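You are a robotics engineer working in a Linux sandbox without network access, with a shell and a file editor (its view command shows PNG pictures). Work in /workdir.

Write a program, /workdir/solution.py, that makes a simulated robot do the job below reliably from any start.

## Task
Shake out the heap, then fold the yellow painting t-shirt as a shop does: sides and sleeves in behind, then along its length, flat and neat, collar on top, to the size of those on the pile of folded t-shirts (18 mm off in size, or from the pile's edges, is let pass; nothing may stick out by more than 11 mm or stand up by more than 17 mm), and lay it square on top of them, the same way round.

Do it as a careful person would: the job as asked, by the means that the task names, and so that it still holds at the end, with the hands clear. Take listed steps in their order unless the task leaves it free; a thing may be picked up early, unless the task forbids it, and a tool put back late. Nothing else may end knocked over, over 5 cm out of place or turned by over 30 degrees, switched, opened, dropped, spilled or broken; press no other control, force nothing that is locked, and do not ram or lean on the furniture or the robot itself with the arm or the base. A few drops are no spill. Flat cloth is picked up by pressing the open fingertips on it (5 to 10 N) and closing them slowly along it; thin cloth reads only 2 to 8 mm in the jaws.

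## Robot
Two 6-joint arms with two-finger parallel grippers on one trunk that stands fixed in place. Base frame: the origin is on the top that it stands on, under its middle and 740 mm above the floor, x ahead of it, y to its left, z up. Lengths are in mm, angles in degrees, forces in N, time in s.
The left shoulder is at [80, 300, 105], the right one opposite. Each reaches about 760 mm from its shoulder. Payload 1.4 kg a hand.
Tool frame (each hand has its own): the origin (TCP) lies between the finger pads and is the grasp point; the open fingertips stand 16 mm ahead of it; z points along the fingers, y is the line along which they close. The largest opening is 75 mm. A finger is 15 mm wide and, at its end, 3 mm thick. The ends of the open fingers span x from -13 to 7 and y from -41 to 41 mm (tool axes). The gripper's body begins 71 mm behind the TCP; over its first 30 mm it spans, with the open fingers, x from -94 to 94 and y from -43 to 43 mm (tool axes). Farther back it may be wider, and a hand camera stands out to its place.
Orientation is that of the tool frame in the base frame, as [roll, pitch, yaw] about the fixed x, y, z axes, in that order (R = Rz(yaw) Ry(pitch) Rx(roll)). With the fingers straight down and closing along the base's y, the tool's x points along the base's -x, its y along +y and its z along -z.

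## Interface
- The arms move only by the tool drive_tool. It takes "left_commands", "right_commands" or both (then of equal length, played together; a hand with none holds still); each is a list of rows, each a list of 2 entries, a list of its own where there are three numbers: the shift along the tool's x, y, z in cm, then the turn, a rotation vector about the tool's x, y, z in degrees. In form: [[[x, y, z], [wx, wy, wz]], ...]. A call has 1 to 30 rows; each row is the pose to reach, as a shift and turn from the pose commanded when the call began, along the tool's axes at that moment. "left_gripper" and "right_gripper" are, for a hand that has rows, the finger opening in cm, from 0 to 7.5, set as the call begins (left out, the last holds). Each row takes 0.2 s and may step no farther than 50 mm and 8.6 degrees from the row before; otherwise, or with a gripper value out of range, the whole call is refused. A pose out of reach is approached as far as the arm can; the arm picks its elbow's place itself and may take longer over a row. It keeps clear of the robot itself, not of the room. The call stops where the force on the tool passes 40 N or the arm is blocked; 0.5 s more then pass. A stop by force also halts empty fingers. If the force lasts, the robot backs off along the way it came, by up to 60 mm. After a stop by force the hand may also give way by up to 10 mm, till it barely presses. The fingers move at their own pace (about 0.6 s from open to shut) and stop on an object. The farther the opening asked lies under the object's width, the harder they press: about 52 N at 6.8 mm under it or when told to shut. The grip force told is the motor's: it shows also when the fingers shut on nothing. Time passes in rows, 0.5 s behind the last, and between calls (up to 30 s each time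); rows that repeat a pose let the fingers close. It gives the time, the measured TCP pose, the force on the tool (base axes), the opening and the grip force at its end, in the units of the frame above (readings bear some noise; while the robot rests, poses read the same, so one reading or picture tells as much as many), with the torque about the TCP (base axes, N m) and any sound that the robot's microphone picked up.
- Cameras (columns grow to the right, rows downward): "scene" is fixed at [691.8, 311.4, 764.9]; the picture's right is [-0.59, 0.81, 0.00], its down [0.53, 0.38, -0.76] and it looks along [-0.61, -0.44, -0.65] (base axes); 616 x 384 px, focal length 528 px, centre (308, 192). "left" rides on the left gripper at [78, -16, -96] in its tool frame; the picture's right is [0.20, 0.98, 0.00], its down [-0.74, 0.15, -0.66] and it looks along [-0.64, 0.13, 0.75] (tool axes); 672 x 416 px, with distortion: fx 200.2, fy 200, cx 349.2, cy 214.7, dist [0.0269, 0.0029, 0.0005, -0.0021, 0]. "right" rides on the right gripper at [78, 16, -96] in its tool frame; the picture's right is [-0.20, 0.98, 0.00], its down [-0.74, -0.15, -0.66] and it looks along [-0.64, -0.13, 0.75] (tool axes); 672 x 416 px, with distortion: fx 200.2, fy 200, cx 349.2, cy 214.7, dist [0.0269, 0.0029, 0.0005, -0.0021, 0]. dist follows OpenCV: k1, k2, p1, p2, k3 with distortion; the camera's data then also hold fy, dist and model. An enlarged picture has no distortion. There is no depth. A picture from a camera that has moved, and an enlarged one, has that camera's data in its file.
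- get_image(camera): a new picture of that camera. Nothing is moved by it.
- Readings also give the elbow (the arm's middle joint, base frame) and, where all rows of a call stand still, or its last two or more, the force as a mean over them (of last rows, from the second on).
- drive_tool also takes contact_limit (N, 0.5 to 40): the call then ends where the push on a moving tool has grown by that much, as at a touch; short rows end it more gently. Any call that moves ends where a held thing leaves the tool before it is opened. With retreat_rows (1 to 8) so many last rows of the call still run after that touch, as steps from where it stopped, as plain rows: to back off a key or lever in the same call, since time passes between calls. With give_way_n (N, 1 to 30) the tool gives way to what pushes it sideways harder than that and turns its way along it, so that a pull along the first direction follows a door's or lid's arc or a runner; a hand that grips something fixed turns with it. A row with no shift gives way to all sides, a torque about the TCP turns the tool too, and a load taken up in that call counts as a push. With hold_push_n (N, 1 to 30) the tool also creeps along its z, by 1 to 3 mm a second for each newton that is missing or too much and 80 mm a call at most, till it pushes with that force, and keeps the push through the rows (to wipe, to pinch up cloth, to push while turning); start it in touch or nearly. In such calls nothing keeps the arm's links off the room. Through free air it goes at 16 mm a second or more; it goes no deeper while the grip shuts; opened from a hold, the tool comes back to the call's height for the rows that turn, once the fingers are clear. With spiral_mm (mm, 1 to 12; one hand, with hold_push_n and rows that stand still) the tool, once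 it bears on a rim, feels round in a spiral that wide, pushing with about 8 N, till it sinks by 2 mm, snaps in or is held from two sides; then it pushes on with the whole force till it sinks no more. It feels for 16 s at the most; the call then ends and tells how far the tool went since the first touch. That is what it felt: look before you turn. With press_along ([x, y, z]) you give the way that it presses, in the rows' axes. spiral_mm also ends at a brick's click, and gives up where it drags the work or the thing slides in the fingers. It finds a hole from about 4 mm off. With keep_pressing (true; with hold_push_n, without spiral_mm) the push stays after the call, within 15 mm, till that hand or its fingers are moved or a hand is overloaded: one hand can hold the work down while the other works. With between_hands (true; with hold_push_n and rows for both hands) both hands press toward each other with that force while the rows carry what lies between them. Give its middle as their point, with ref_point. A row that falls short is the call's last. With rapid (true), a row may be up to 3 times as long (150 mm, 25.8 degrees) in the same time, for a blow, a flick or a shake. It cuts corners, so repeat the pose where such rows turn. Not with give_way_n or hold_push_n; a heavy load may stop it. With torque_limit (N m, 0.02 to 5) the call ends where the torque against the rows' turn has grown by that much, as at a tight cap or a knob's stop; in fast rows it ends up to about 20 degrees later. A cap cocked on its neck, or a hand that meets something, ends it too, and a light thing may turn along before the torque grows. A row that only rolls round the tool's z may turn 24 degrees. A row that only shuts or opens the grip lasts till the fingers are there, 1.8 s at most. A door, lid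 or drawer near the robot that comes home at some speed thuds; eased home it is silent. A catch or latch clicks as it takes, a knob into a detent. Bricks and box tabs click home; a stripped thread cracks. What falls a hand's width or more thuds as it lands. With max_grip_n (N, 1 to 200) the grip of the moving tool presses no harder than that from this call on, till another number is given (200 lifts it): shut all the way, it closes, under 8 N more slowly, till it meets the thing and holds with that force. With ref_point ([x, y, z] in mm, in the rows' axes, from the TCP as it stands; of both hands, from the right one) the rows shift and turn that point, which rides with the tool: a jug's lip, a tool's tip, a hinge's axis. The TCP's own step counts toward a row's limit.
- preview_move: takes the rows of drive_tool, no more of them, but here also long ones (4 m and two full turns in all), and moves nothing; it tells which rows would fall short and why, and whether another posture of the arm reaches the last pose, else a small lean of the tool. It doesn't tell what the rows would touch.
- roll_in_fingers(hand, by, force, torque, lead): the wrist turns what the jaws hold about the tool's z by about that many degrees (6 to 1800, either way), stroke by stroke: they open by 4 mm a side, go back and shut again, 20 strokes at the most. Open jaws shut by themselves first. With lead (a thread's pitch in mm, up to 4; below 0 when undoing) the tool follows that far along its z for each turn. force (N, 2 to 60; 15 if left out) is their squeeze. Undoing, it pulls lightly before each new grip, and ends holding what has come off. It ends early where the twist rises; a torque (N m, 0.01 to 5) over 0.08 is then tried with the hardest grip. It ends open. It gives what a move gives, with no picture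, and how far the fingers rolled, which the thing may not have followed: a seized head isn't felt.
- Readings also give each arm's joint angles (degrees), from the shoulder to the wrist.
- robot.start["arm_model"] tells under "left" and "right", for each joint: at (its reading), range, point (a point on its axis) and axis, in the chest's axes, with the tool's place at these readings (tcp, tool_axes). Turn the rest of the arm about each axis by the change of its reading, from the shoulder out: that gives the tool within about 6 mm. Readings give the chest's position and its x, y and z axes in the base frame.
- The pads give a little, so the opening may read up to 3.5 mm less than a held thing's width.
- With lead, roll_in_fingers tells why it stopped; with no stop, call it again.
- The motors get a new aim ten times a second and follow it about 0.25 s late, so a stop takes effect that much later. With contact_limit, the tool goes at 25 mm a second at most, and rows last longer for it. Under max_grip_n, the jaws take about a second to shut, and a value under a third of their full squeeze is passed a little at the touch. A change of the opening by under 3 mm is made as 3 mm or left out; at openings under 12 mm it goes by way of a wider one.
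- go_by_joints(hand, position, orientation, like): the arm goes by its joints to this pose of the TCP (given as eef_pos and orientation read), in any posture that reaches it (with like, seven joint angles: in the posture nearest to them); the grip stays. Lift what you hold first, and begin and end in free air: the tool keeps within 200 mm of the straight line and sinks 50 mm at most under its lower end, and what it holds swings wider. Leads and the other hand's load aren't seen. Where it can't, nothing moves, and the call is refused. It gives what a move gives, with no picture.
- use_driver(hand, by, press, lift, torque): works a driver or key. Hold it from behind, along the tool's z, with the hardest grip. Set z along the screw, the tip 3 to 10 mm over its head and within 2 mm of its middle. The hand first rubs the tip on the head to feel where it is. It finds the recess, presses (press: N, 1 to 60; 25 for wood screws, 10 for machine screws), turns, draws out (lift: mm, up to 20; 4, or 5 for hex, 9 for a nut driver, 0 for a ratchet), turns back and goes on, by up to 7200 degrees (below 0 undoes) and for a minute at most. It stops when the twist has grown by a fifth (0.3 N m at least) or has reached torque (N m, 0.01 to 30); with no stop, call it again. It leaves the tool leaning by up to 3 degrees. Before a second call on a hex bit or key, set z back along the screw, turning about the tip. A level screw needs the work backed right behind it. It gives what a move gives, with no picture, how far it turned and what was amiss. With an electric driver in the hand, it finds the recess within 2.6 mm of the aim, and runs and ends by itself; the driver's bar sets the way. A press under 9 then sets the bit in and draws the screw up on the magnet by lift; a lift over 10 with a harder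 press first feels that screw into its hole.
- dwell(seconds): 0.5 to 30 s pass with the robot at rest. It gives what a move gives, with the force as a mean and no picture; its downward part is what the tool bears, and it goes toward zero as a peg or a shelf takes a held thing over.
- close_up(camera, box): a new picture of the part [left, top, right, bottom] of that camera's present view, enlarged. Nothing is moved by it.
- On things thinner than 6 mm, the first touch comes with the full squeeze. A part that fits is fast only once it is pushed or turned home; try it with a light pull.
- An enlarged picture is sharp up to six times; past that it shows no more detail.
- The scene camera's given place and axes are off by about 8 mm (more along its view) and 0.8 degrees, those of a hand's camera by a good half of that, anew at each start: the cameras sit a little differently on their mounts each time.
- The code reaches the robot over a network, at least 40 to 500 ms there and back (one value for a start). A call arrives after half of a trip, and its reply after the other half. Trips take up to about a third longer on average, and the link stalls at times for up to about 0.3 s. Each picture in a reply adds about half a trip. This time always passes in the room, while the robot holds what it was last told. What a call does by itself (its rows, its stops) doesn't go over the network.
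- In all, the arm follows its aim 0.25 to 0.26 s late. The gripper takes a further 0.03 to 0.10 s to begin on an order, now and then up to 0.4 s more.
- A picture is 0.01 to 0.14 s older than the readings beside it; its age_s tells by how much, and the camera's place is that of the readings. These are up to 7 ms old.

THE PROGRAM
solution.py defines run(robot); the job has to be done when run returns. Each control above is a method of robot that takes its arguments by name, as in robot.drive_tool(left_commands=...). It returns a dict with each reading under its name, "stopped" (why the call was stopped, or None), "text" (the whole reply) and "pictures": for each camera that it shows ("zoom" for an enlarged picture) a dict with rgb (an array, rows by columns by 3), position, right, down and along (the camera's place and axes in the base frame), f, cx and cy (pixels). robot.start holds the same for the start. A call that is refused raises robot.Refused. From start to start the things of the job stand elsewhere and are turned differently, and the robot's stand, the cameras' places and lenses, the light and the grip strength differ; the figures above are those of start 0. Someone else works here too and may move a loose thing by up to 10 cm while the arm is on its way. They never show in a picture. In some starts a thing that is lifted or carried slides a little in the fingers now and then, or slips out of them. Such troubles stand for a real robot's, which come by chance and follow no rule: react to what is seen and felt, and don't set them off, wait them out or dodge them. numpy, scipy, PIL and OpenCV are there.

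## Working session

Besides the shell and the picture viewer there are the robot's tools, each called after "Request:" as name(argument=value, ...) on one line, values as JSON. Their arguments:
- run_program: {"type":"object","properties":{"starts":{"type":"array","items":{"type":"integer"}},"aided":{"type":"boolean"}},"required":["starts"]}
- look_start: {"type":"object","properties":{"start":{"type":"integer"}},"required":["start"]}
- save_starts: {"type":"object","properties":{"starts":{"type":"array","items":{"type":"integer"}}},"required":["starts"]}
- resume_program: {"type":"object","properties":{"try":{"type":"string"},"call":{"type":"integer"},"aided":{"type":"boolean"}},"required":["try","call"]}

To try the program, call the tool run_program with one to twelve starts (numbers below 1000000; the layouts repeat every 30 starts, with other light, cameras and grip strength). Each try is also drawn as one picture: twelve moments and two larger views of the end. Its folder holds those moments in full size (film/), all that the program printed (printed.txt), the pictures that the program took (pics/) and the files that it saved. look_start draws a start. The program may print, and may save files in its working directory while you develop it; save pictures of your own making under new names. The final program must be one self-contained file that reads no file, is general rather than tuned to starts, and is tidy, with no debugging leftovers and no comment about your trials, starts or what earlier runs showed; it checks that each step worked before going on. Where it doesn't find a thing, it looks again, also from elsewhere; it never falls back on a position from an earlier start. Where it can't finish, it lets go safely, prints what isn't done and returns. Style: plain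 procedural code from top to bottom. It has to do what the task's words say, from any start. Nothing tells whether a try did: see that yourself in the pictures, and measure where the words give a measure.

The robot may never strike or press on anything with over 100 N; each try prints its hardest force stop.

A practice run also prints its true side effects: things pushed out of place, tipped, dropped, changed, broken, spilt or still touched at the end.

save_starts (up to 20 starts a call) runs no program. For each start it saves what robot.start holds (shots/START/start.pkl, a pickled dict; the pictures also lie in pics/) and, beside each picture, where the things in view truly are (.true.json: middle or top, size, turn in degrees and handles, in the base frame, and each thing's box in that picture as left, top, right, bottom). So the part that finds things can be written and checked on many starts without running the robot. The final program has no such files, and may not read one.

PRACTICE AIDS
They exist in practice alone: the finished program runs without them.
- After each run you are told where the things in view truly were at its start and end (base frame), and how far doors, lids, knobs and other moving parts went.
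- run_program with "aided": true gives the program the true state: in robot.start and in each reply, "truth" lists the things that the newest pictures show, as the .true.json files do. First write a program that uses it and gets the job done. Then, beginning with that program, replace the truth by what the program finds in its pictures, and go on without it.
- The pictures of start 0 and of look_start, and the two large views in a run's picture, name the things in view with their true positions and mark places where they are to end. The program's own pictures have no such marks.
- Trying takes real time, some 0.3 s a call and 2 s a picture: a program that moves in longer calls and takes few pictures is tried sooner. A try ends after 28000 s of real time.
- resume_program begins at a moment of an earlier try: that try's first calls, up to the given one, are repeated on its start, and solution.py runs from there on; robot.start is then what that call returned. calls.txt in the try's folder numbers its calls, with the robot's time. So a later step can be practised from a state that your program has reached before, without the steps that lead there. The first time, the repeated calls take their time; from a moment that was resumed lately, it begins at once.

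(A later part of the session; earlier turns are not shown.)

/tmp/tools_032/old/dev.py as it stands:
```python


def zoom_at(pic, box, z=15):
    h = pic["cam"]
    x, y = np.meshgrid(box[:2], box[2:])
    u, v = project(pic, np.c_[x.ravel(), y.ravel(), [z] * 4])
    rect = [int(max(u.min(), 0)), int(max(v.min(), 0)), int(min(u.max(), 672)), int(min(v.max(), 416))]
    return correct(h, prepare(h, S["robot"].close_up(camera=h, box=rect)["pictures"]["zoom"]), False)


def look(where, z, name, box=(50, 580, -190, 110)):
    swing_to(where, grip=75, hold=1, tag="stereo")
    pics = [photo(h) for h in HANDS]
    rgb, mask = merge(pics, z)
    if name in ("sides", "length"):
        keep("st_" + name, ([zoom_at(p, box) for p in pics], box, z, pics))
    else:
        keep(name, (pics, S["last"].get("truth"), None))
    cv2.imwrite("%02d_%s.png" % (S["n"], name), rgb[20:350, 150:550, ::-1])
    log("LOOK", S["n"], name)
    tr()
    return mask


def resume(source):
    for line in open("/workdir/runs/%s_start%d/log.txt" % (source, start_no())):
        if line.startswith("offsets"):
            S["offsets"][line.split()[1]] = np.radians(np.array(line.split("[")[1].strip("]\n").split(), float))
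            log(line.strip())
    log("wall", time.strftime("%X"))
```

```bash
cd /workdir; cat mk.sh; wc -l tools/lib*.py tools/dev.py solution.py; cat /tmp/s1.py; tail -30 /tmp/f_start86/log.txt
```

```text
cd /workdir; cat tools/lib1.py tools/lib2.py tools/lib3.py tools/lib4.py tools/lib5.py tools/lib6.py tools/lib7.py tools/dev.py > solution.py
   123 tools/lib0.py
   260 tools/lib1.py
   230 tools/lib2.py
   309 tools/lib3.py
    80 tools/lib4.py
   112 tools/lib5.py
   154 tools/lib6.py
   527 tools/lib7.py
   106 tools/dev.py
  1778 solution.py
  3679 total
import sys,glob,pickle,numpy as np,cv2,os
sys.path.insert(0,'/workdir/tools');import fake
os.chdir('/tmp/f_start0')
piles=pickle.load(open('/tmp/piles.pkl','rb'))
M=fake.load();F=fake.Fake(M,0);M.begin(F);M.S["dry"]=1
m=M.prepare('right',F.start['pictures']['right']);p,R=M.pose('right');mp,ma=R.T@(m['position']-p),R.T@m['axes']
rec=[];d0=M.drive
def drive(paths,**k):
    for i in range(len(next(iter(paths.values())))):
        qm={h:M.ik(h,*paths[h][min(i,len(paths[h])-1)]) if h in paths else (M.joints(h),99) for h in M.HANDS}
        s=M.hull_spheres('right',qm['right'][0])
        rec.append((qm['right'][1],M.clearance({h:qm[h][0] for h in M.HANDS}),(s[:,2]-s[:,3]).min()))
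    return d0(paths,**k)
M.drive=drive
def photo(h):
    p,R=M.pose(h);pic=dict(m,position=p+R@mp,axes=R@ma);c,ax,hf=M.S['pile']
    if h=='right':
        u,v=M.project(pic,np.array([np.r_[k,z] for k in c+(M.CORNERS*hf)@ax for z in (40,90)]));print(pic['position'].round(),M.joints(h).round(),int(u.min()),int(u.max()),int(v.min()),int(v.max()),end=' ')
    return pic
M.photo=photo
for n in range(0,30,2):
    c,ang=piles[n];M.S['pile']=(np.array(c)+[3,8],M.axes_along(ang),np.array([100,116.]));M.stand_aside('right');M.pile_photos(M.S['pile']);rec.clear()
    M.side_photo();print(n,np.min(rec,0).round())
press t=528.6/24 | l [439  74  15] e[0 0 0]/0 tilt9 F[-2  0 -1] o36.0 g0 | r [ 441 -141   15] e[0 0 0]/0 tilt11 F[0 0 0] o36.0 g0 c75 
shut t=529.6/24 | l [439  74  15] e[0 0 0]/0 tilt9 F[-2  0 -1] o4.0 g0 | r [ 441 -141   15] e[0 0 0]/0 tilt11 F[0 0 0] o4.0 g0 c75 
lift t=530.8/24 | l [439  74  76] e[0 0 0]/0 tilt9 F[-2  0 -1] o4.0 g0 | r [ 441 -141   76] e[0 0 0]/0 tilt11 F[0 0 0] o4.0 g0 c75 
up t=533.2/24 | l [369  78 389] e[0 0 0]/0 tilt52 F[-2  0 -1] o4.0 g0 | r [ 369 -127  390] e[0 0 0]/0 tilt50 F[0 0 0] o4.0 g0 c145 
stretch t=534.4/24 | l [369 106 390] e[0 0 0]/0 tilt51 F[-2  0 -1] o4.0 g0 | r [ 369 -154  390] e[0 0 0]/0 tilt50 F[0 0 0] o4.0 g0 c188 
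stretch t=535.6/24 | l [369 133 390] e[0 0 0]/0 tilt51 F[-2  0 -1] o4.0 g0 | r [ 369 -181  390] e[0 0 0]/0 tilt50 F[0 0 0] o4.0 g0 c231 
stretch t=536.8/24 | l [369 152 390] e[0 8 0]/0 tilt50 F[-2  0 -1] o4.0 g0 | r [ 368 -208  390] e[0 0 0]/0 tilt50 F[0 0 0] o4.0 g0 c273 
stretch t=538.0/24 | l [368 179 390] e[0 8 0]/0 tilt50 F[-2  0 -1] o4.0 g0 | r [ 368 -227  390] e[ 0 -8  0]/0 tilt49 F[0 0 0] o4.0 g0 c314 
half 204 out 0
high t=539.2/24 | l [366 200 447] e[0 8 0]/0 tilt61 F[-2  0 -1] o4.0 g0 | r [ 366 -208  447] e[0 0 0]/0 tilt61 F[0 0 0] o4.0 g0 c319 
shake t=541.6/24 c319 
lay t=545.2/24 | l [485 204  38] e[0 0 0]/0 tilt0 F[-2  0 -1] o4.0 g0 | r [ 485 -204   38] e[0 0 0]/0 tilt1 F[0 0 0] o4.0 g0 c245 
down t=546.2/24 | l [502 204  24] e[0 0 0]/0 tilt0 F[-2  0 -1] o4.0 g0 | r [ 502 -204   24] e[0 0 0]/0 tilt2 F[0 0 0] o4.0 g0 c246 
open t=547.2/24 | l [502 204  24] e[0 0 0]/0 tilt0 F[-2  0 -1] o36.0 g0 | r [ 502 -204   24] e[0 0 0]/0 tilt2 F[0 0 0] o36.0 g0 c246 
off t=548.4/24 | l [500 204  94] e[0 0 0]/0 tilt7 F[-2  0 -1] o36.0 g0 | r [ 500 -204   94] e[0 0 0]/0 tilt7 F[0 0 0] o36.0 g0 c254 
look t=551.2/24 | l [336 160 426] e[0 0 0]/0 tilt57 F[-2  0 -1] o75.0 g0 | r [ 349 -161  394] e[0 0 0]/0 tilt50 F[0 0 0] o75.0 g0 c255 
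## picture 021_start29/09_st_length
REG [ 0. 11.] [[], [11.0, 11.0, 11.0]]
VIEW 24 corners area 0.30 t 551.1999999999997
   T [[250, 142, 2], [268, 66, 1], [147, 44, 1], [318, 122, 3]] [192, -30, 2] 0.17 128.0
aside t=553.4/25 | r [ 382 -450  326] e[0 0 0]/0 tilt45 F[0 0 0] o75.0 g0 c445 
over t=556.2/25 | l [440  70  91] e[0 0 0]/0 tilt6 F[-2  0 -1] o46.0 g0 c393 
press t=557.8/25 | l [441  69  15] e[0 0 0]/0 tilt0 F[-2  0 -1] o46.0 g0 c398 
shut t=558.8/25 | l [441  69  15] e[0 0 0]/0 tilt0 F[-2  0 -1] o4.0 g0 c398 
up t=562.4/25 | l [ 313 -176  507] e[0 0 0]/0 tilt94 F[-2  0 -1] o4.0 g0 c150 
shake t=564.8/25 c150 
lay t=568.6/25 | l [320 160  26] e[0 0 0]/0 tilt0 F[-2  0 -1] o4.0 g0 c431 
open t=569.6/25 | l [320 160  26] e[0 0 0]/0 tilt0 F[-2  0 -1] o36.0 g0 c431 
off t=570.8/25 | l [320 160  96] e[0 0 0]/0 tilt0 F[-2  0 -1] o36.0 g0 c429 
END the t-shirt is not yet folded and on the pile 570.7999999999997 21:00:37
```

```bash
cd /workdir; cat tools/lib7.py
```

```text
# ---------------------------------------------------------------- folding

HEM_X = 62
FOLDED = np.array([105, 120])  # half the size that a shirt of this pattern folds to
RED_SHRINKS, YELLOW_GROWS = 5, 2  # how blur and shade shift the edges of the two colours in the pictures of the pile


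def turn_over(h, p, jaw, shift):
    """Pinches the cloth's edge at p and turns it over in an arc that ends shift farther on."""
    yaw = hand_yaw(h, p + shift / 2, jaw)
    start = upright(h, p, yaw)
    if not pinch({h: (p, start)}, width=34):
        let_go([h])
        return False
    onward, radius = unit(shift), np.linalg.norm(shift) / 2
    end = easy_lean(h, np.r_[p + shift, 16], yaw, -25 * onward)
    arc = [{h: (np.r_[p + shift * (1 - np.cos(a)) / 2, 16 * a / np.pi + 0.75 * radius * np.sin(a)], between((p, start), (p, end), a / np.pi)[1])}
           for a in np.linspace(0, np.pi, 9)[1:]]
    arrived = move(*arc, step=25, swing=7, tag="arc")
    if not arrived:
        let_go([h])
        return True
    still([h], 1, grip=24, tag="open")
    move({h: (np.r_[p + shift + 28 * onward, 22], end)}, {h: (np.r_[p + shift + 40 * onward, 90], end)}, step=35, tag="off")
    return True


def flip_in(h, frame, out, at, fold, rise=0):
    """Turns the edge that lies at (out, at) inward over a fold that far from the shirt's middle."""
    origin, (across, along) = frame[:2]
    outward = across if h == "left" else -across
    stand_aside(other(h))
    for bite in (6, 13, 20):
        log("flip", h, "out", round(out), "at", round(at), "fold", round(fold), "bite", bite)  #dev
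        if turn_over(h, origin + (out - bite) * outward + at * along, heading(across), 2 * (fold - out + bite) * outward + rise * along):
            return True
    return False


def centre_line(mask, frame):
    """The frame from the hem along the middle of the waist, the cuffs and the collar, and the length up to the collar's points."""
    edge = even(outline(mask), 2)
    u, v = in_frame(edge, frame)
    hem, middle = np.median(v[(np.abs(u) < 60) & (v < 200)]), 0
    for _ in range(2):
        collar = [np.argmax(v - 1000 * (np.abs(u - middle - s * 58) > 42)) for s in (1, -1)]
        middle = u[collar].mean()
    at = [hem + 80, hem + 220, hem + 350, v[collar].mean()]
    sides = np.array([[side_at(u, v, s, place, reach) for s in (1, -1)] for place, reach in zip(at, (6, 6, 80))])
    middles = np.r_[sides @ [0.5, -0.5] * (sides.sum(1) < [228, 290, 999]), middle]
    slope, offset = np.polyfit(at, middles, 1)
    return frame[0] + [offset + slope * hem, hem] @ frame[1], axes_along(heading(frame[1][1] + slope * frame[1][0])), at[-1] - hem


def fold_body(mask, frame, half_width):
    """Turns in the body's sides and draws the shirt clear of the table's edge; gives the new outline and frame, and whether it went well."""
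    u, v = in_frame(even(outline(mask), 2), frame)
    for h, s in zip(HANDS, (1, -1)):
        out = side_at(u, v, s, 45)
        flip_in(h, frame, out, 45, half_width - 5 + 0.4 * (170 - out))
    origin, axes = frame[:2]
    h = "right" if origin[1] > -20 else "left"
    stand_aside(other(h))
    slide(h, origin + 70 * axes[1], (HEM_X - origin[0]) * axes[1])
    for attempt in range(2):
        S["name"] = "body"  #dev
        mask = look(z=8)[1]
        frame = centre_line(mask, frame)
        u, v = in_frame(even(outline(mask), 2), frame)
        out = {h: (side_at(u, v, s, 65, 65), s) for h, s in zip(HANDS, (1, -1))}
        sprung = [h for h in HANDS if out[h][0] > half_width + 14]
        log("body", np.int32(frame[0]), round(heading(frame[1][1])), "len", round(frame[2]), [[round(side_at(u, v, s, at)) for at in range(10, 260, 40)] for s in (1, -1)], sprung)  #dev
        if frame[2] < 445 - 3 * S["polished"] or (sprung and attempt):
            return mask, frame, False
        if not sprung:
            return mask, frame, True
        for h in sprung:
            at = np.clip(v[np.argmax(out[h][1] * u - 1000 * (v > 110))], 35, 90)
            flip_in(h, frame, side_at(u, v, out[h][1], at), at, half_width - 8)


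def fold_sleeves(mask, frame, half_width):
    """Turns in both sleeves, the second so as to make up the width; gives the new outline."""
    fold = half_width
    for h, s in zip(HANDS, (1, -1)):
        for attempt in range(2):
            edge = even(outline(mask), 2)
            u, v = in_frame(edge, frame)
            k = np.argmax(np.where((v > 250) & (v < 430) & (edge[:, 0] < 532), s * u + 0.2 * (v - 330), -999))
            if s * u[k] < 150:
                break
            flip_in(h, frame, s * u[k], v[k], fold + 4, np.clip(360 - v[k], 12, 25))
            S["name"] = "sleeve" if h == "left" else "sides"  #dev
            mask = look(OVERVIEW if h == "left" else CLOSE, 13)[1]
        u, v = in_frame(even(outline(mask), 2), frame)
        reached = [side_at(u, v, s, at) for at in range(240, 421, 30)]
        log("sleeve", h, round(fold), np.int32(reached))  #dev
        fold = np.clip(2 * half_width - np.mean(reached), half_width - 7, half_width + 7)
    return mask


def standing_out(mask, box):
    """How far the outline stands out over the box's sides and over its ends."""
    return np.abs(in_frame(outline(mask), box)).max(1) - box[2]


def upper_box(mask, frame):
    """The box round that half of the narrowed shirt which comes to lie on top."""
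    return fit_box(mask & (in_frame(cells(), frame)[1] > 205))


def shoulder_grips(mask, box):
    centre, axes, half = box
    u, v = in_frame(even(outline(mask), 2), box)
    at = min(half[1] - 45, 525 - centre[0])
    grips = {h: (centre + [s * (side_at(u, v, s, at) - 8), at] @ axes, heading(axes[0])) for h, s in zip(HANDS, (1, -1))}
    return grips if hand_turns(grips) else None


def fold_length(mask, box, wanted):
    """Takes the narrowed shirt by its shoulders, draws it up and away, and lays the collar end back over the hem."""
    centre, (across, along), half = box
    u, v = in_frame(even(outline(mask), 2), box)
    hem = np.median(v[(np.abs(u) < 60) & (v < -150)])
    length, apart = half[1] - hem, np.clip(half[0] - 17, 78, 92)
    lower = hem + np.arange(30, 241, 30)
    slope, offset = np.polyfit(lower, [(side_at(u, v, 1, at) - side_at(u, v, -1, at)) / 2 for at in lower], 1)

    def hands(x, z, lean, run=(1, 0)):
        """Both hands on the shoulders, leaning apart so that they have room; run is the way that the cloth runs into them.

        Once the shoulders are lifted, the hands keep to the middle line of the half that stays on the table."""
        lifted = 1 - max(run[0], 0)
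        start, (side, ahead) = centre + lifted * offset * across, axes_along(heading(along + lifted * slope * across))
        middle = start + (x - start[0]) / ahead[0] * ahead
        return {h: (np.r_[middle + s * apart * side + s * skew * run[0] * ahead, z + s * skew * run[1]],
                    leaning(heading(ahead) - 90 * s, lean * ahead - 26 * s * side)) for h, s in zip(HANDS, (1, -1))}

    def shoulder(s):
        """Where along the shirt a pinch takes the turned-in sleeve along with the shoulder."""
        corner = np.argmax(s * u + 0.6 * v)
        return min(side_at(v, u, 1, s * apart, 5) - 12, v[corner] - 0.4 * max(s * u[corner] - apart, 0) - 3)
    for bite in (0, 8, 16):
        left, right = shoulder(1) - bite, shoulder(-1) - bite
        held, skew = (left + right) / 2, (left - right) / 2
        x = (centre + held * along)[0]
        if len(pinch({h: (p[:2], R) for h, (p, R) in hands(x, 0, 0).items()}, 2, 40)) == 2:
            break
        let_go(HANDS)
    else:
        return False
    top, reach, held = 222, 585, held - hem
    end = reach + top - 121 + 2 * (length - held - wanted)
    log("length", round(length), "held", round(held), "skew", round(skew), "end", round(end), "lower", round(offset), round(np.degrees(slope), 1))  #dev
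    ok = move(hands(x + 3, 40, 8), hands(reach - 15, 130, 20, (0.5, 0.8)), hands(reach, top, 28, (0, 1)), step=28, hold=1, tag="raise")
    ok = ok and move(hands(end + top - 15, top, 28, (0, 1)), hands(end + 0.65 * top, 0.8 * top, 28, (-0.4, 0.9)),
                     hands(end + 0.3 * top, 0.45 * top, 28, (-0.9, 0.4)), hands(end + 15, 55, 28, (-1, 0)), hands(end, 28, 28, (-1, 0)), step=28, tag="over")
    if not ok:
        let_go(HANDS)
        return False
    still(HANDS, 1, grip=24, tag="open")
    move(hands(end - 28, 30, 25), hands(end - 32, 100, 15), step=35, tag="off")
    return True


# ---------------------------------------------------------------- the pile

def photo_from(place, points, weights):
    """A picture from the left hand with its camera at that place, turned so as to see the points as well as it can."""
    pic = S["mount"]
    angles = np.stack(np.meshgrid(np.arange(-20, 61, 10), np.arange(114, 155, 8), np.arange(-130, -59, 10)), -1).reshape(-1, 3)
    R = Rot.from_euler("ZYZ", angles, degrees=True).as_matrix()
    q, margin = ik("left", place - R @ pic["position"], R)
    u, v = project(pic, (points - place) @ R + pic["position"])
    hidden = cv2.dilate(np.pad(pic["blocked"][1:-1, 1:-1], 1, constant_values=True).astype(np.uint8), disc(12))
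    seen = hidden[np.clip(v, 0, 415).astype(int), np.clip(u, 0, 671).astype(int)] == 0
    score = (seen - np.hypot(u - pic["cx"], v - pic["cy"]) / 1500) @ weights / weights.sum() - 10 * (margin < 5) - 10 * (np.abs(q[:, 0] + 20) > 50)
    swing_to({"left": q[np.argmax(score)]}, grip=75, hold=2, tag="pile")
    return photo("left")


def pile_photos(box):
    """Two pictures from right above opposite corners of the pile, so that each of its sides is seen edge-on."""
    centre, axes, half = box
    steps = np.stack(np.meshgrid(*[np.linspace(-1, 1, 7)] * 2), -1).reshape(-1, 2)
    points = np.c_[centre + (steps * (half + 20)) @ axes, np.full(len(steps), PILE_TOP)]
    places = [centre + s * (half - 5) @ axes for s in (-1, 1)]
    while base_distance("left", places[0]) < 195:
        places[0] = places[0] + 5 * axes[1]
    return [photo_from(np.r_[p, 400], points, 0.25 + ((s * steps).max(1) > 0.6)) for p, s in zip(places, (-1, 1))]


def footprint(pics, is_it, z):
    """The outline of a thing of one colour whose underside lies at that height."""
    yes, no = np.zeros(SHAPE, bool), np.zeros(SHAPE, bool)
    for pic in pics:
        rgb, free = plan_view(pic, z)
        own = fill(cv2.morphologyEx(np.uint8(is_it(rgb.astype(float)) & free), cv2.MORPH_CLOSE, disc(2)))
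        yes, no = yes | own, no | (free & ~own)
    mask = fill(yes & ~no)
    if not mask.any():
        return mask
    hull = cv2.fillConvexPoly(np.zeros(SHAPE, np.uint8), cv2.convexHull(np.int32(np.argwhere(mask)[:, ::-1])), 1)
    return fill((hull > 0) & ~no)


def corner_reach(mask, box):
    """How far the outline reaches, across and along, near each of the box's corners."""
    u, v = in_frame(even(outline(mask), 2), box)
    return np.array([(side_at(u, v, su, sv * (box[2][1] - 48), 14), side_at(v, u, sv, su * (box[2][0] - 45), 14)) for su, sv in CORNERS])


CORNERS = np.array([(1, 1), (-1, 1), (1, -1), (-1, -1)])


def find_pile():
    """Measures the top shirt of the pile, first where it was seen last, else all over the table's left half."""
    stand_aside("right")
    boxes = [S["pile"]] if "pile" in S else []
    boxes += [(np.array([340., y]), axes_along(0), np.array([110., 120])) for y in (400, 560, 250)]
    for attempt in range(6):
        if not boxes:
            break
        box = boxes.pop(0)
        pics = pile_photos(box)
        mask = footprint(pics, is_red, PILE_TOP - 12)
        if area(mask) < 8000:
            continue
        found = fit_box(mask)
        dev_pile(pics, found)  #dev
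        if np.linalg.norm(found[0] - box[0]) < 30 and area(mask) > 35000:
            S.update(pile=found, pile_seen_from=box, pile_reach=corner_reach(mask, found) + RED_SHRINKS)
            S["half"] = (found[2] + RED_SHRINKS + 2 * FOLDED) / 3
            S["pile_edge"] = found[0][1] - found[2] @ np.abs(found[1][:, 1])
            return True
        boxes.insert(0, (found[0], found[1], box[2]))
    return False


# ---------------------------------------------------------------- laying it on the pile

GRIP_AT = -42  # the folded shirt is carried by its sides, this far along from its middle


def skew_of(h):
    """How far from square the hand comes at the shirt's side, so that over the pile the arms have room and reach."""
    angle = heading(S["pile"][1][1])
    return np.clip(25 - angle, 10, 35) if h == "left" else np.clip(6 - 1.2 * angle, -15, 30)


def edge_hold(h, p, outward, lean):
    """The hand with its jaws round an edge, leaning outward by lean, or as near to that as its arm can at p."""
    for s in np.linspace(0, 1, 21):
        if h == "left":
            back, tilt = way(heading(outward) + skew_of(h)), lean * (1 - s)
        else:
            back, tilt = way(heading(outward) + skew_of(h) - 40 * s), lean + min(1.5 * s, 1) * (86 - lean) * (base_distance(h, p) > 560)
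        R = leaning(heading(back) + (90 if h == "right" else -90), -tilt * back)
        if ik(h, p - TIP * R[:, 2], tool_error(h, joints(h)).T @ R)[1] > 8:
            break
    return R


def scoop(mask, box):
    """Slips one finger of each hand under a side of the folded shirt and shuts the jaws on all its layers."""
    centre, axes, _ = box
    u, v = in_frame(even(outline(mask), 2), box)
    floor, lean, width, depth = dict.fromkeys(HANDS, 9), 55, 42, 28

    def at(out, z, opening=width):
        stations = {}
        for h, s in zip(HANDS, (1, -1)):
            lower_tip = np.r_[centre + [s * (side_at(u, v, s, GRIP_AT, 15) + out), GRIP_AT] @ axes, z + floor[h]]
            R = edge_hold(h, lower_tip, s * axes[0], lean)
            stations[h] = (lower_tip + (opening / 2 + 2) * R[:, 1] * np.sign(R[2, 1]), R)
        return stations
    if not swing_to(at(14, 60), grip=width, hold=1, tag="over"):
        return False
    make_up_for_drift(HANDS)
    for heights in [(25, 9, 2, -3, -7)] + 3 * [(-3, -5, -7)]:
        step_through(*[at(14, z) for z in heights], tag="feel")
        above = {h: fingertips(h)[2] - at(14, 0)[h][0][2] for h in HANDS}
        floor = {h: floor[h] + above[h] for h in HANDS}
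        log("floor", {h: round(floor[h], 1) for h in HANDS})  #dev
        if min(above.values()) > -3.5 and not S["last"]["stopped"]:
            break
    if max(floor.values()) < 15 and step_through(at(14, 4), *[at(out, 3) for out in np.linspace(6, -depth, 6)], tag="scoop"):
        snap("scooped", box)  #dev
        step_through(*[at(-depth, 1, opening) for opening in np.linspace(width, 12, 6)[1:]], grip=0, max_grip_n=45, tag="shut")
        if all(3.5 < S["last"][h + "_opening"] < 30 for h in HANDS):
            return True
    step_through(at(-depth, 4), at(14, 6), at(14, 70), grip=width, tag="back")
    return False


def carry(box):
    """Lifts the folded shirt over the pile and lays it down there, from its fold toward its collar."""
    centre, axes, _ = S["pile"]
    places = {h: in_frame(fingertips(h), box) for h in HANDS}
    log("carry", {h: p.round().tolist() for h, p in places.items()}, "size", 2 * box[2].round())  #dev

    def at(share, z, beyond, back=0):
        frame = axes_along(heading(box[1][1]) + share * (heading(axes[1]) - heading(box[1][1])))
        middle = box[0] + share * (centre - box[0])
        stations = {}
        for h, s, lean in zip(HANDS, (1, -1), (55, 55 + 13 * share)):
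            p = middle + (places[h] + [3 * s, beyond]) @ frame + back * way(heading(s * frame[0]) + skew_of(h))
            R = edge_hold(h, np.r_[p, z], s * frame[0], lean)
            # The flatter a hand lies, the sooner its thick lower finger would rest on the pile.
            stations[h] = (np.r_[p, max(z, min(z, 68) + 1.1 * (np.degrees(np.arccos(min(-R[2, 2], 1))) - 67))], R)
        return stations
    far = 115
    while far > 65 and base_distance("right", at(1, 198, far)["right"][0]) > 766:
        far -= 5
    legs = [([at(0, 60, 0), at(0.05, 130, 10), at(0.2, 198, 30)], 28),
            ([at(share, 198, 30 + (far - 30) * share) for share in np.linspace(0.3, 1, 8)], 30),
            ([at(1, 176, far), at(1, 155, min(far, 82)), at(1, 125, 52), at(1, 95, 30), at(1, 70, 19), at(1, 58, 16)], 15),
            ([at(1, 57, 0)], 8)]
    for stations, step in legs:
        move(*stations, step=step, tag="carry")
        snap("carry", S["pile"])  #dev
        if not all(holds(h) for h in HANDS):
            return False
        make_up_for_drift(HANDS)
    log("placed", {h: (in_frame(fingertips(h), S["pile"]) - places[h]).round().tolist() for h in HANDS}, "far", far)  #dev
    # The right hand holds the shirt in place while the left, which stands steeper, draws out.
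    for h in HANDS:
        step_through(*[{h: at(1, z, 0)[h]} for z in (61, 65)], grip=26, tag="open")
        move(*[{h: at(1, z, 0, back)[h]} for z, back in ((69, 13), (82, 40), (135, 55))], step=25, tag="off")
    stand_aside("right")
    return True


def look_on_pile():
    """The outline of the shirt on the pile, and by how much it reaches past the pile near each corner."""
    pics = pile_photos(S["pile_seen_from"])
    mask = footprint(pics, is_yellow, PILE_TOP + 6)
    with_pile = footprint(pics, lambda rgb: is_yellow(rgb) | is_red(rgb), PILE_TOP)
    expected = np.all(np.abs(in_frame(cells(), S["pile"])) < S["pile"][2][:, None, None] + 22, 0)
    pile_moved = area(with_pile & ~expected & (cv2.dilate(np.uint8(mask), disc(5)) == 0)) > 1000
    log("beside", area(with_pile & ~expected & (cv2.dilate(np.uint8(mask), disc(5)) == 0)))  #dev
    errors = np.full((4, 2), -999) if pile_moved or area(mask) < 5000 else corner_reach(mask, S["pile"]) - YELLOW_GROWS - S["pile_reach"]
    dev_on_pile(pics, mask, errors)  #dev
    return mask, errors


def needs_of(errors):
    """How far each corner has to go outward, across and along, for the shirt to lie in the middle of the pile."""
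    return np.c_[errors[[1, 0, 3, 2], 0] - errors[:, 0], errors[[2, 3, 0, 1], 1] - errors[:, 1]] / 2


def draw_out(mask, errors):
    """Draws the shirt outward, across or along, by the corners that lie farthest inside the pile's edges."""
    centre, axes, half = S["pile"]
    places, needs = in_frame(even(outline(mask), 2), S["pile"]), needs_of(errors)
    k = np.argmax(needs.max(0))
    for signs, need in zip(CORNERS, needs[:, k]):
        if need > 5:
            beside, outward = signs[1 - k] * (half[1 - k] - 42), signs[k] * axes[k]
            p = centre + beside * axes[1 - k] + (side_at(places[k], places[1 - k], signs[k], beside, 14) - 16) * outward
            R = jaws_along("left", p, heading(outward))
            log("draw", signs, k, round(need))  #dev
            if pinch({"left": (p, R)}, 3, 34):
                step_through(*[{"left": (np.r_[p + share * (need + 5) * outward, PILE_TOP + 10], R)} for share in (0, 0.35, 0.7, 1, 1)], tag="draw")
            let_go(["left"], 26)


def pat(box):
    """Presses the folded shirt down along its fold, over its sleeves and at its shoulders."""
    centre, axes, half = box
    places = [(-1, 1), (0, 1), (1, 1), (1, 0.4), (0, 0.3), (-1, 0.4), (-1, -0.2), (0, -0.2), (1, -0.3), (0.8, -0.9), (-0.8, -0.9)]
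    stations = []
    for p in centre + (places * (half - [42, 24])) @ axes:
        R = jaws_along("left", p, heading(axes[0]))
        if not stations:
            swing_to({"left": (np.r_[p, PILE_TOP + 85], R)}, grip=40, tag="over")
        stations = [{"left": (np.r_[p, PILE_TOP + z], R)} for z in (58, 58, 28, 12, 5, 3, 3, 22, 58)]
        step_through(*stations, tag="pat")
        tr()  #dev


def misfit_on_pile():
    """Pats the shirt flat and gives how far it then is from lying square and neat on the pile; under 1 is fine."""
    S["name"] = "laid"  #dev
    mask, errors = look_on_pile()
    for attempt in range(3):
        if not 11 < np.abs(errors).max() < 48 or needs_of(errors).max() < 7.5:
            break
        draw_out(mask, errors)
        S["name"] = "drawn"  #dev
        mask, errors = look_on_pile()
    if np.abs(errors).max() < 32:
        pat(fit_box(mask))
        S["name"] = "patted"  #dev
        mask, errors = look_on_pile()
    dev_side()  #dev
    if np.abs(errors).max() >= 32:
        return np.inf
    box = fit_box(mask)
    edges = np.sort([errors[::2, 0], errors[1::2, 0], errors[:2, 1], errors[2:, 1]]) @ [0.25, 0.75]
    size = 2 * (box[2] - YELLOW_GROWS - S["half"])
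    log("FIT edges", edges.round(), "size", size.round(), "out", standing_out(mask, box).round())  #dev
    return max(np.abs(edges).max() / 15, np.abs(errors).max() / 22, np.abs(size).max() / 15, standing_out(mask, box).max() / 12)


def side_photo():
    """An enlarged picture across the top of the pile, from the right hand lying level beside it."""
    centre, axes, half = S["pile"]
    p, R = np.r_[centre + [-35, -280], 86], leaning(168, 84 * way(78))
    swing_to({"right": (p + [0, 0, 110], R)}, grip=75, tag="side")
    move({"right": (p, R)}, hold=2, tag="side")
    whole = photo("right")
    u, v = project(whole, np.array([np.r_[corner, z] for corner in centre + (CORNERS * (half + 25)) @ axes for z in (0, 115)]))
    box = [int(max(u.min(), 0)), int(max(v.min(), 0)), int(min(u.max(), 672)), int(min(v.max(), 416))]
    pic = correct("right", prepare("right", S["robot"].close_up(camera="right", box=box)["pictures"]["zoom"]), False)
    move({"right": (p + [0, -40, 110], R)}, tag="side")
    stand_aside("right")
    return whole, pic


def take_off():
    """Takes the shirt off the pile again by a shoulder and lays it out on the table."""
    stand_aside("right")
    inner = mask_points(cv2.erode(np.uint8(look_on_pile()[0]), disc(17)))
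    if len(inner):
        p = inner[np.argmin(np.linalg.norm(inner - S["pile"][0] + S["pile"][2] @ S["pile"][1], axis=1))]
        R = jaws_along("left", p, 0)
        for z in (4, 0):
            if pinch({"left": (p, R)}, z):
                move({"left": (np.r_[p, 300], R)}, tag="up")
                hang_out("left")
                return
            let_go(["left"])


# ---------------------------------------------------------------- the job

def lay_anew(grips):
    """Shakes the folds out again by grips on the shirt's top, and tells how it then lies."""
    laid = spread_out(grips, 0, "top") if grips else "heap"
    return "top" if laid == "out" else laid


def fold(mask, frame, leeway):
    """Folds the flat shirt; tells how it then lies, "folded" if all went well."""
    half = S["half"]
    mask, frame, ok = fold_body(mask, frame, half[0])
    if not ok:
        S["polished"] += 1
        return lay_anew(take_pair(mask, *cuffs(mask, frame), 0)[1])
    mask = fold_sleeves(mask, frame, half[0] - 4)
    box = upper_box(mask, frame)
    log("STRIP", np.int32(box[0]), round(heading(box[1][1])), np.int32(2 * box[2]), standing_out(mask, box).round())  #dev
    if abs(2 * box[2][0] + 8 - 2 * half[0]) > 19 * leeway or standing_out(mask, box)[0] > 28 * leeway:
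        return lay_anew(shoulder_grips(mask, box))
    return "folded" if fold_length(mask, box, 2 * half[1] - 1) else "heap"


def lay_on_pile(leeway):
    """Checks the folded shirt and carries it onto the pile; tells whether it got there."""
    if not find_pile():
        return False
    for attempt in range(3):
        S["name"] = "length"  #dev
        rgb, mask = look(CLOSE, 15)
        box = fit_box(mask)
        log("PACKET", np.int32(box[0]), round(heading(box[1][1])), np.int32(2 * box[2]), standing_out(mask, box).round(), paint_area(rgb, mask))  #dev
        S["held"] = dict(zip(HANDS, box[0] + (CORNERS[:2] * box[2]) @ box[1]))
        log("   ends", (corner_reach(mask, box)[::2, 0] + corner_reach(mask, box)[1::2, 0]).round())  #dev
        if 2 * np.abs(box[2] - S["half"]).max() > 19 * leeway or standing_out(mask, box).max() > 15 * leeway:
            return False
        if scoop(mask, box):
            return carry(box)
    return False


def put_down():
    """Lays whatever the hands still hold out on the table and lets go."""
    settle(HANDS)
    holding = [h for h in HANDS if holds(h) and S["last"][h + "_finger_force"] > 5]
    if holding:
        let_go([other(holding[0])])
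        hang_out(holding[0])
    else:
        let_go(HANDS)


def run(robot):
    begin(robot)
    set_up_cameras()
    if not find_pile():
        print("Not done: the pile of folded t-shirts was not found.")
        return
    laid, undone = "heap", "the t-shirt is not yet folded and on the pile"
    while undone and time_used() < 1:
        try:
            flat = flatten(laid)
            if not flat:
                break
            leeway = 1 + 0.35 * time_used()
            leeway = 1.25  #dev
            laid = fold(*flat, leeway)
            if laid != "folded":
                continue
            laid, S["held"], S["polished"] = "heap", {}, 0
            if not lay_on_pile(leeway):
                put_down()
                continue
            misfit = misfit_on_pile()
            log("RESULT", misfit, S["last"]["clock"])  #dev
            if misfit < leeway:
                undone = None
            elif time_used() > 0.87:
                undone = "the t-shirt lies on the pile, but not as neat and square as asked"
                break
            else:
                take_off()
                laid = "one"
        except (robot.Refused, ValueError, TypeError, IndexError):
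            import traceback  #dev
            log(traceback.format_exc())  #dev
            put_down()
            laid = "heap"
    print(f"Not done: {undone}." if undone else "Done: the t-shirt lies folded on the pile.")
    log("END", undone, S["last"]["clock"], time.strftime("%X"))  #dev
```

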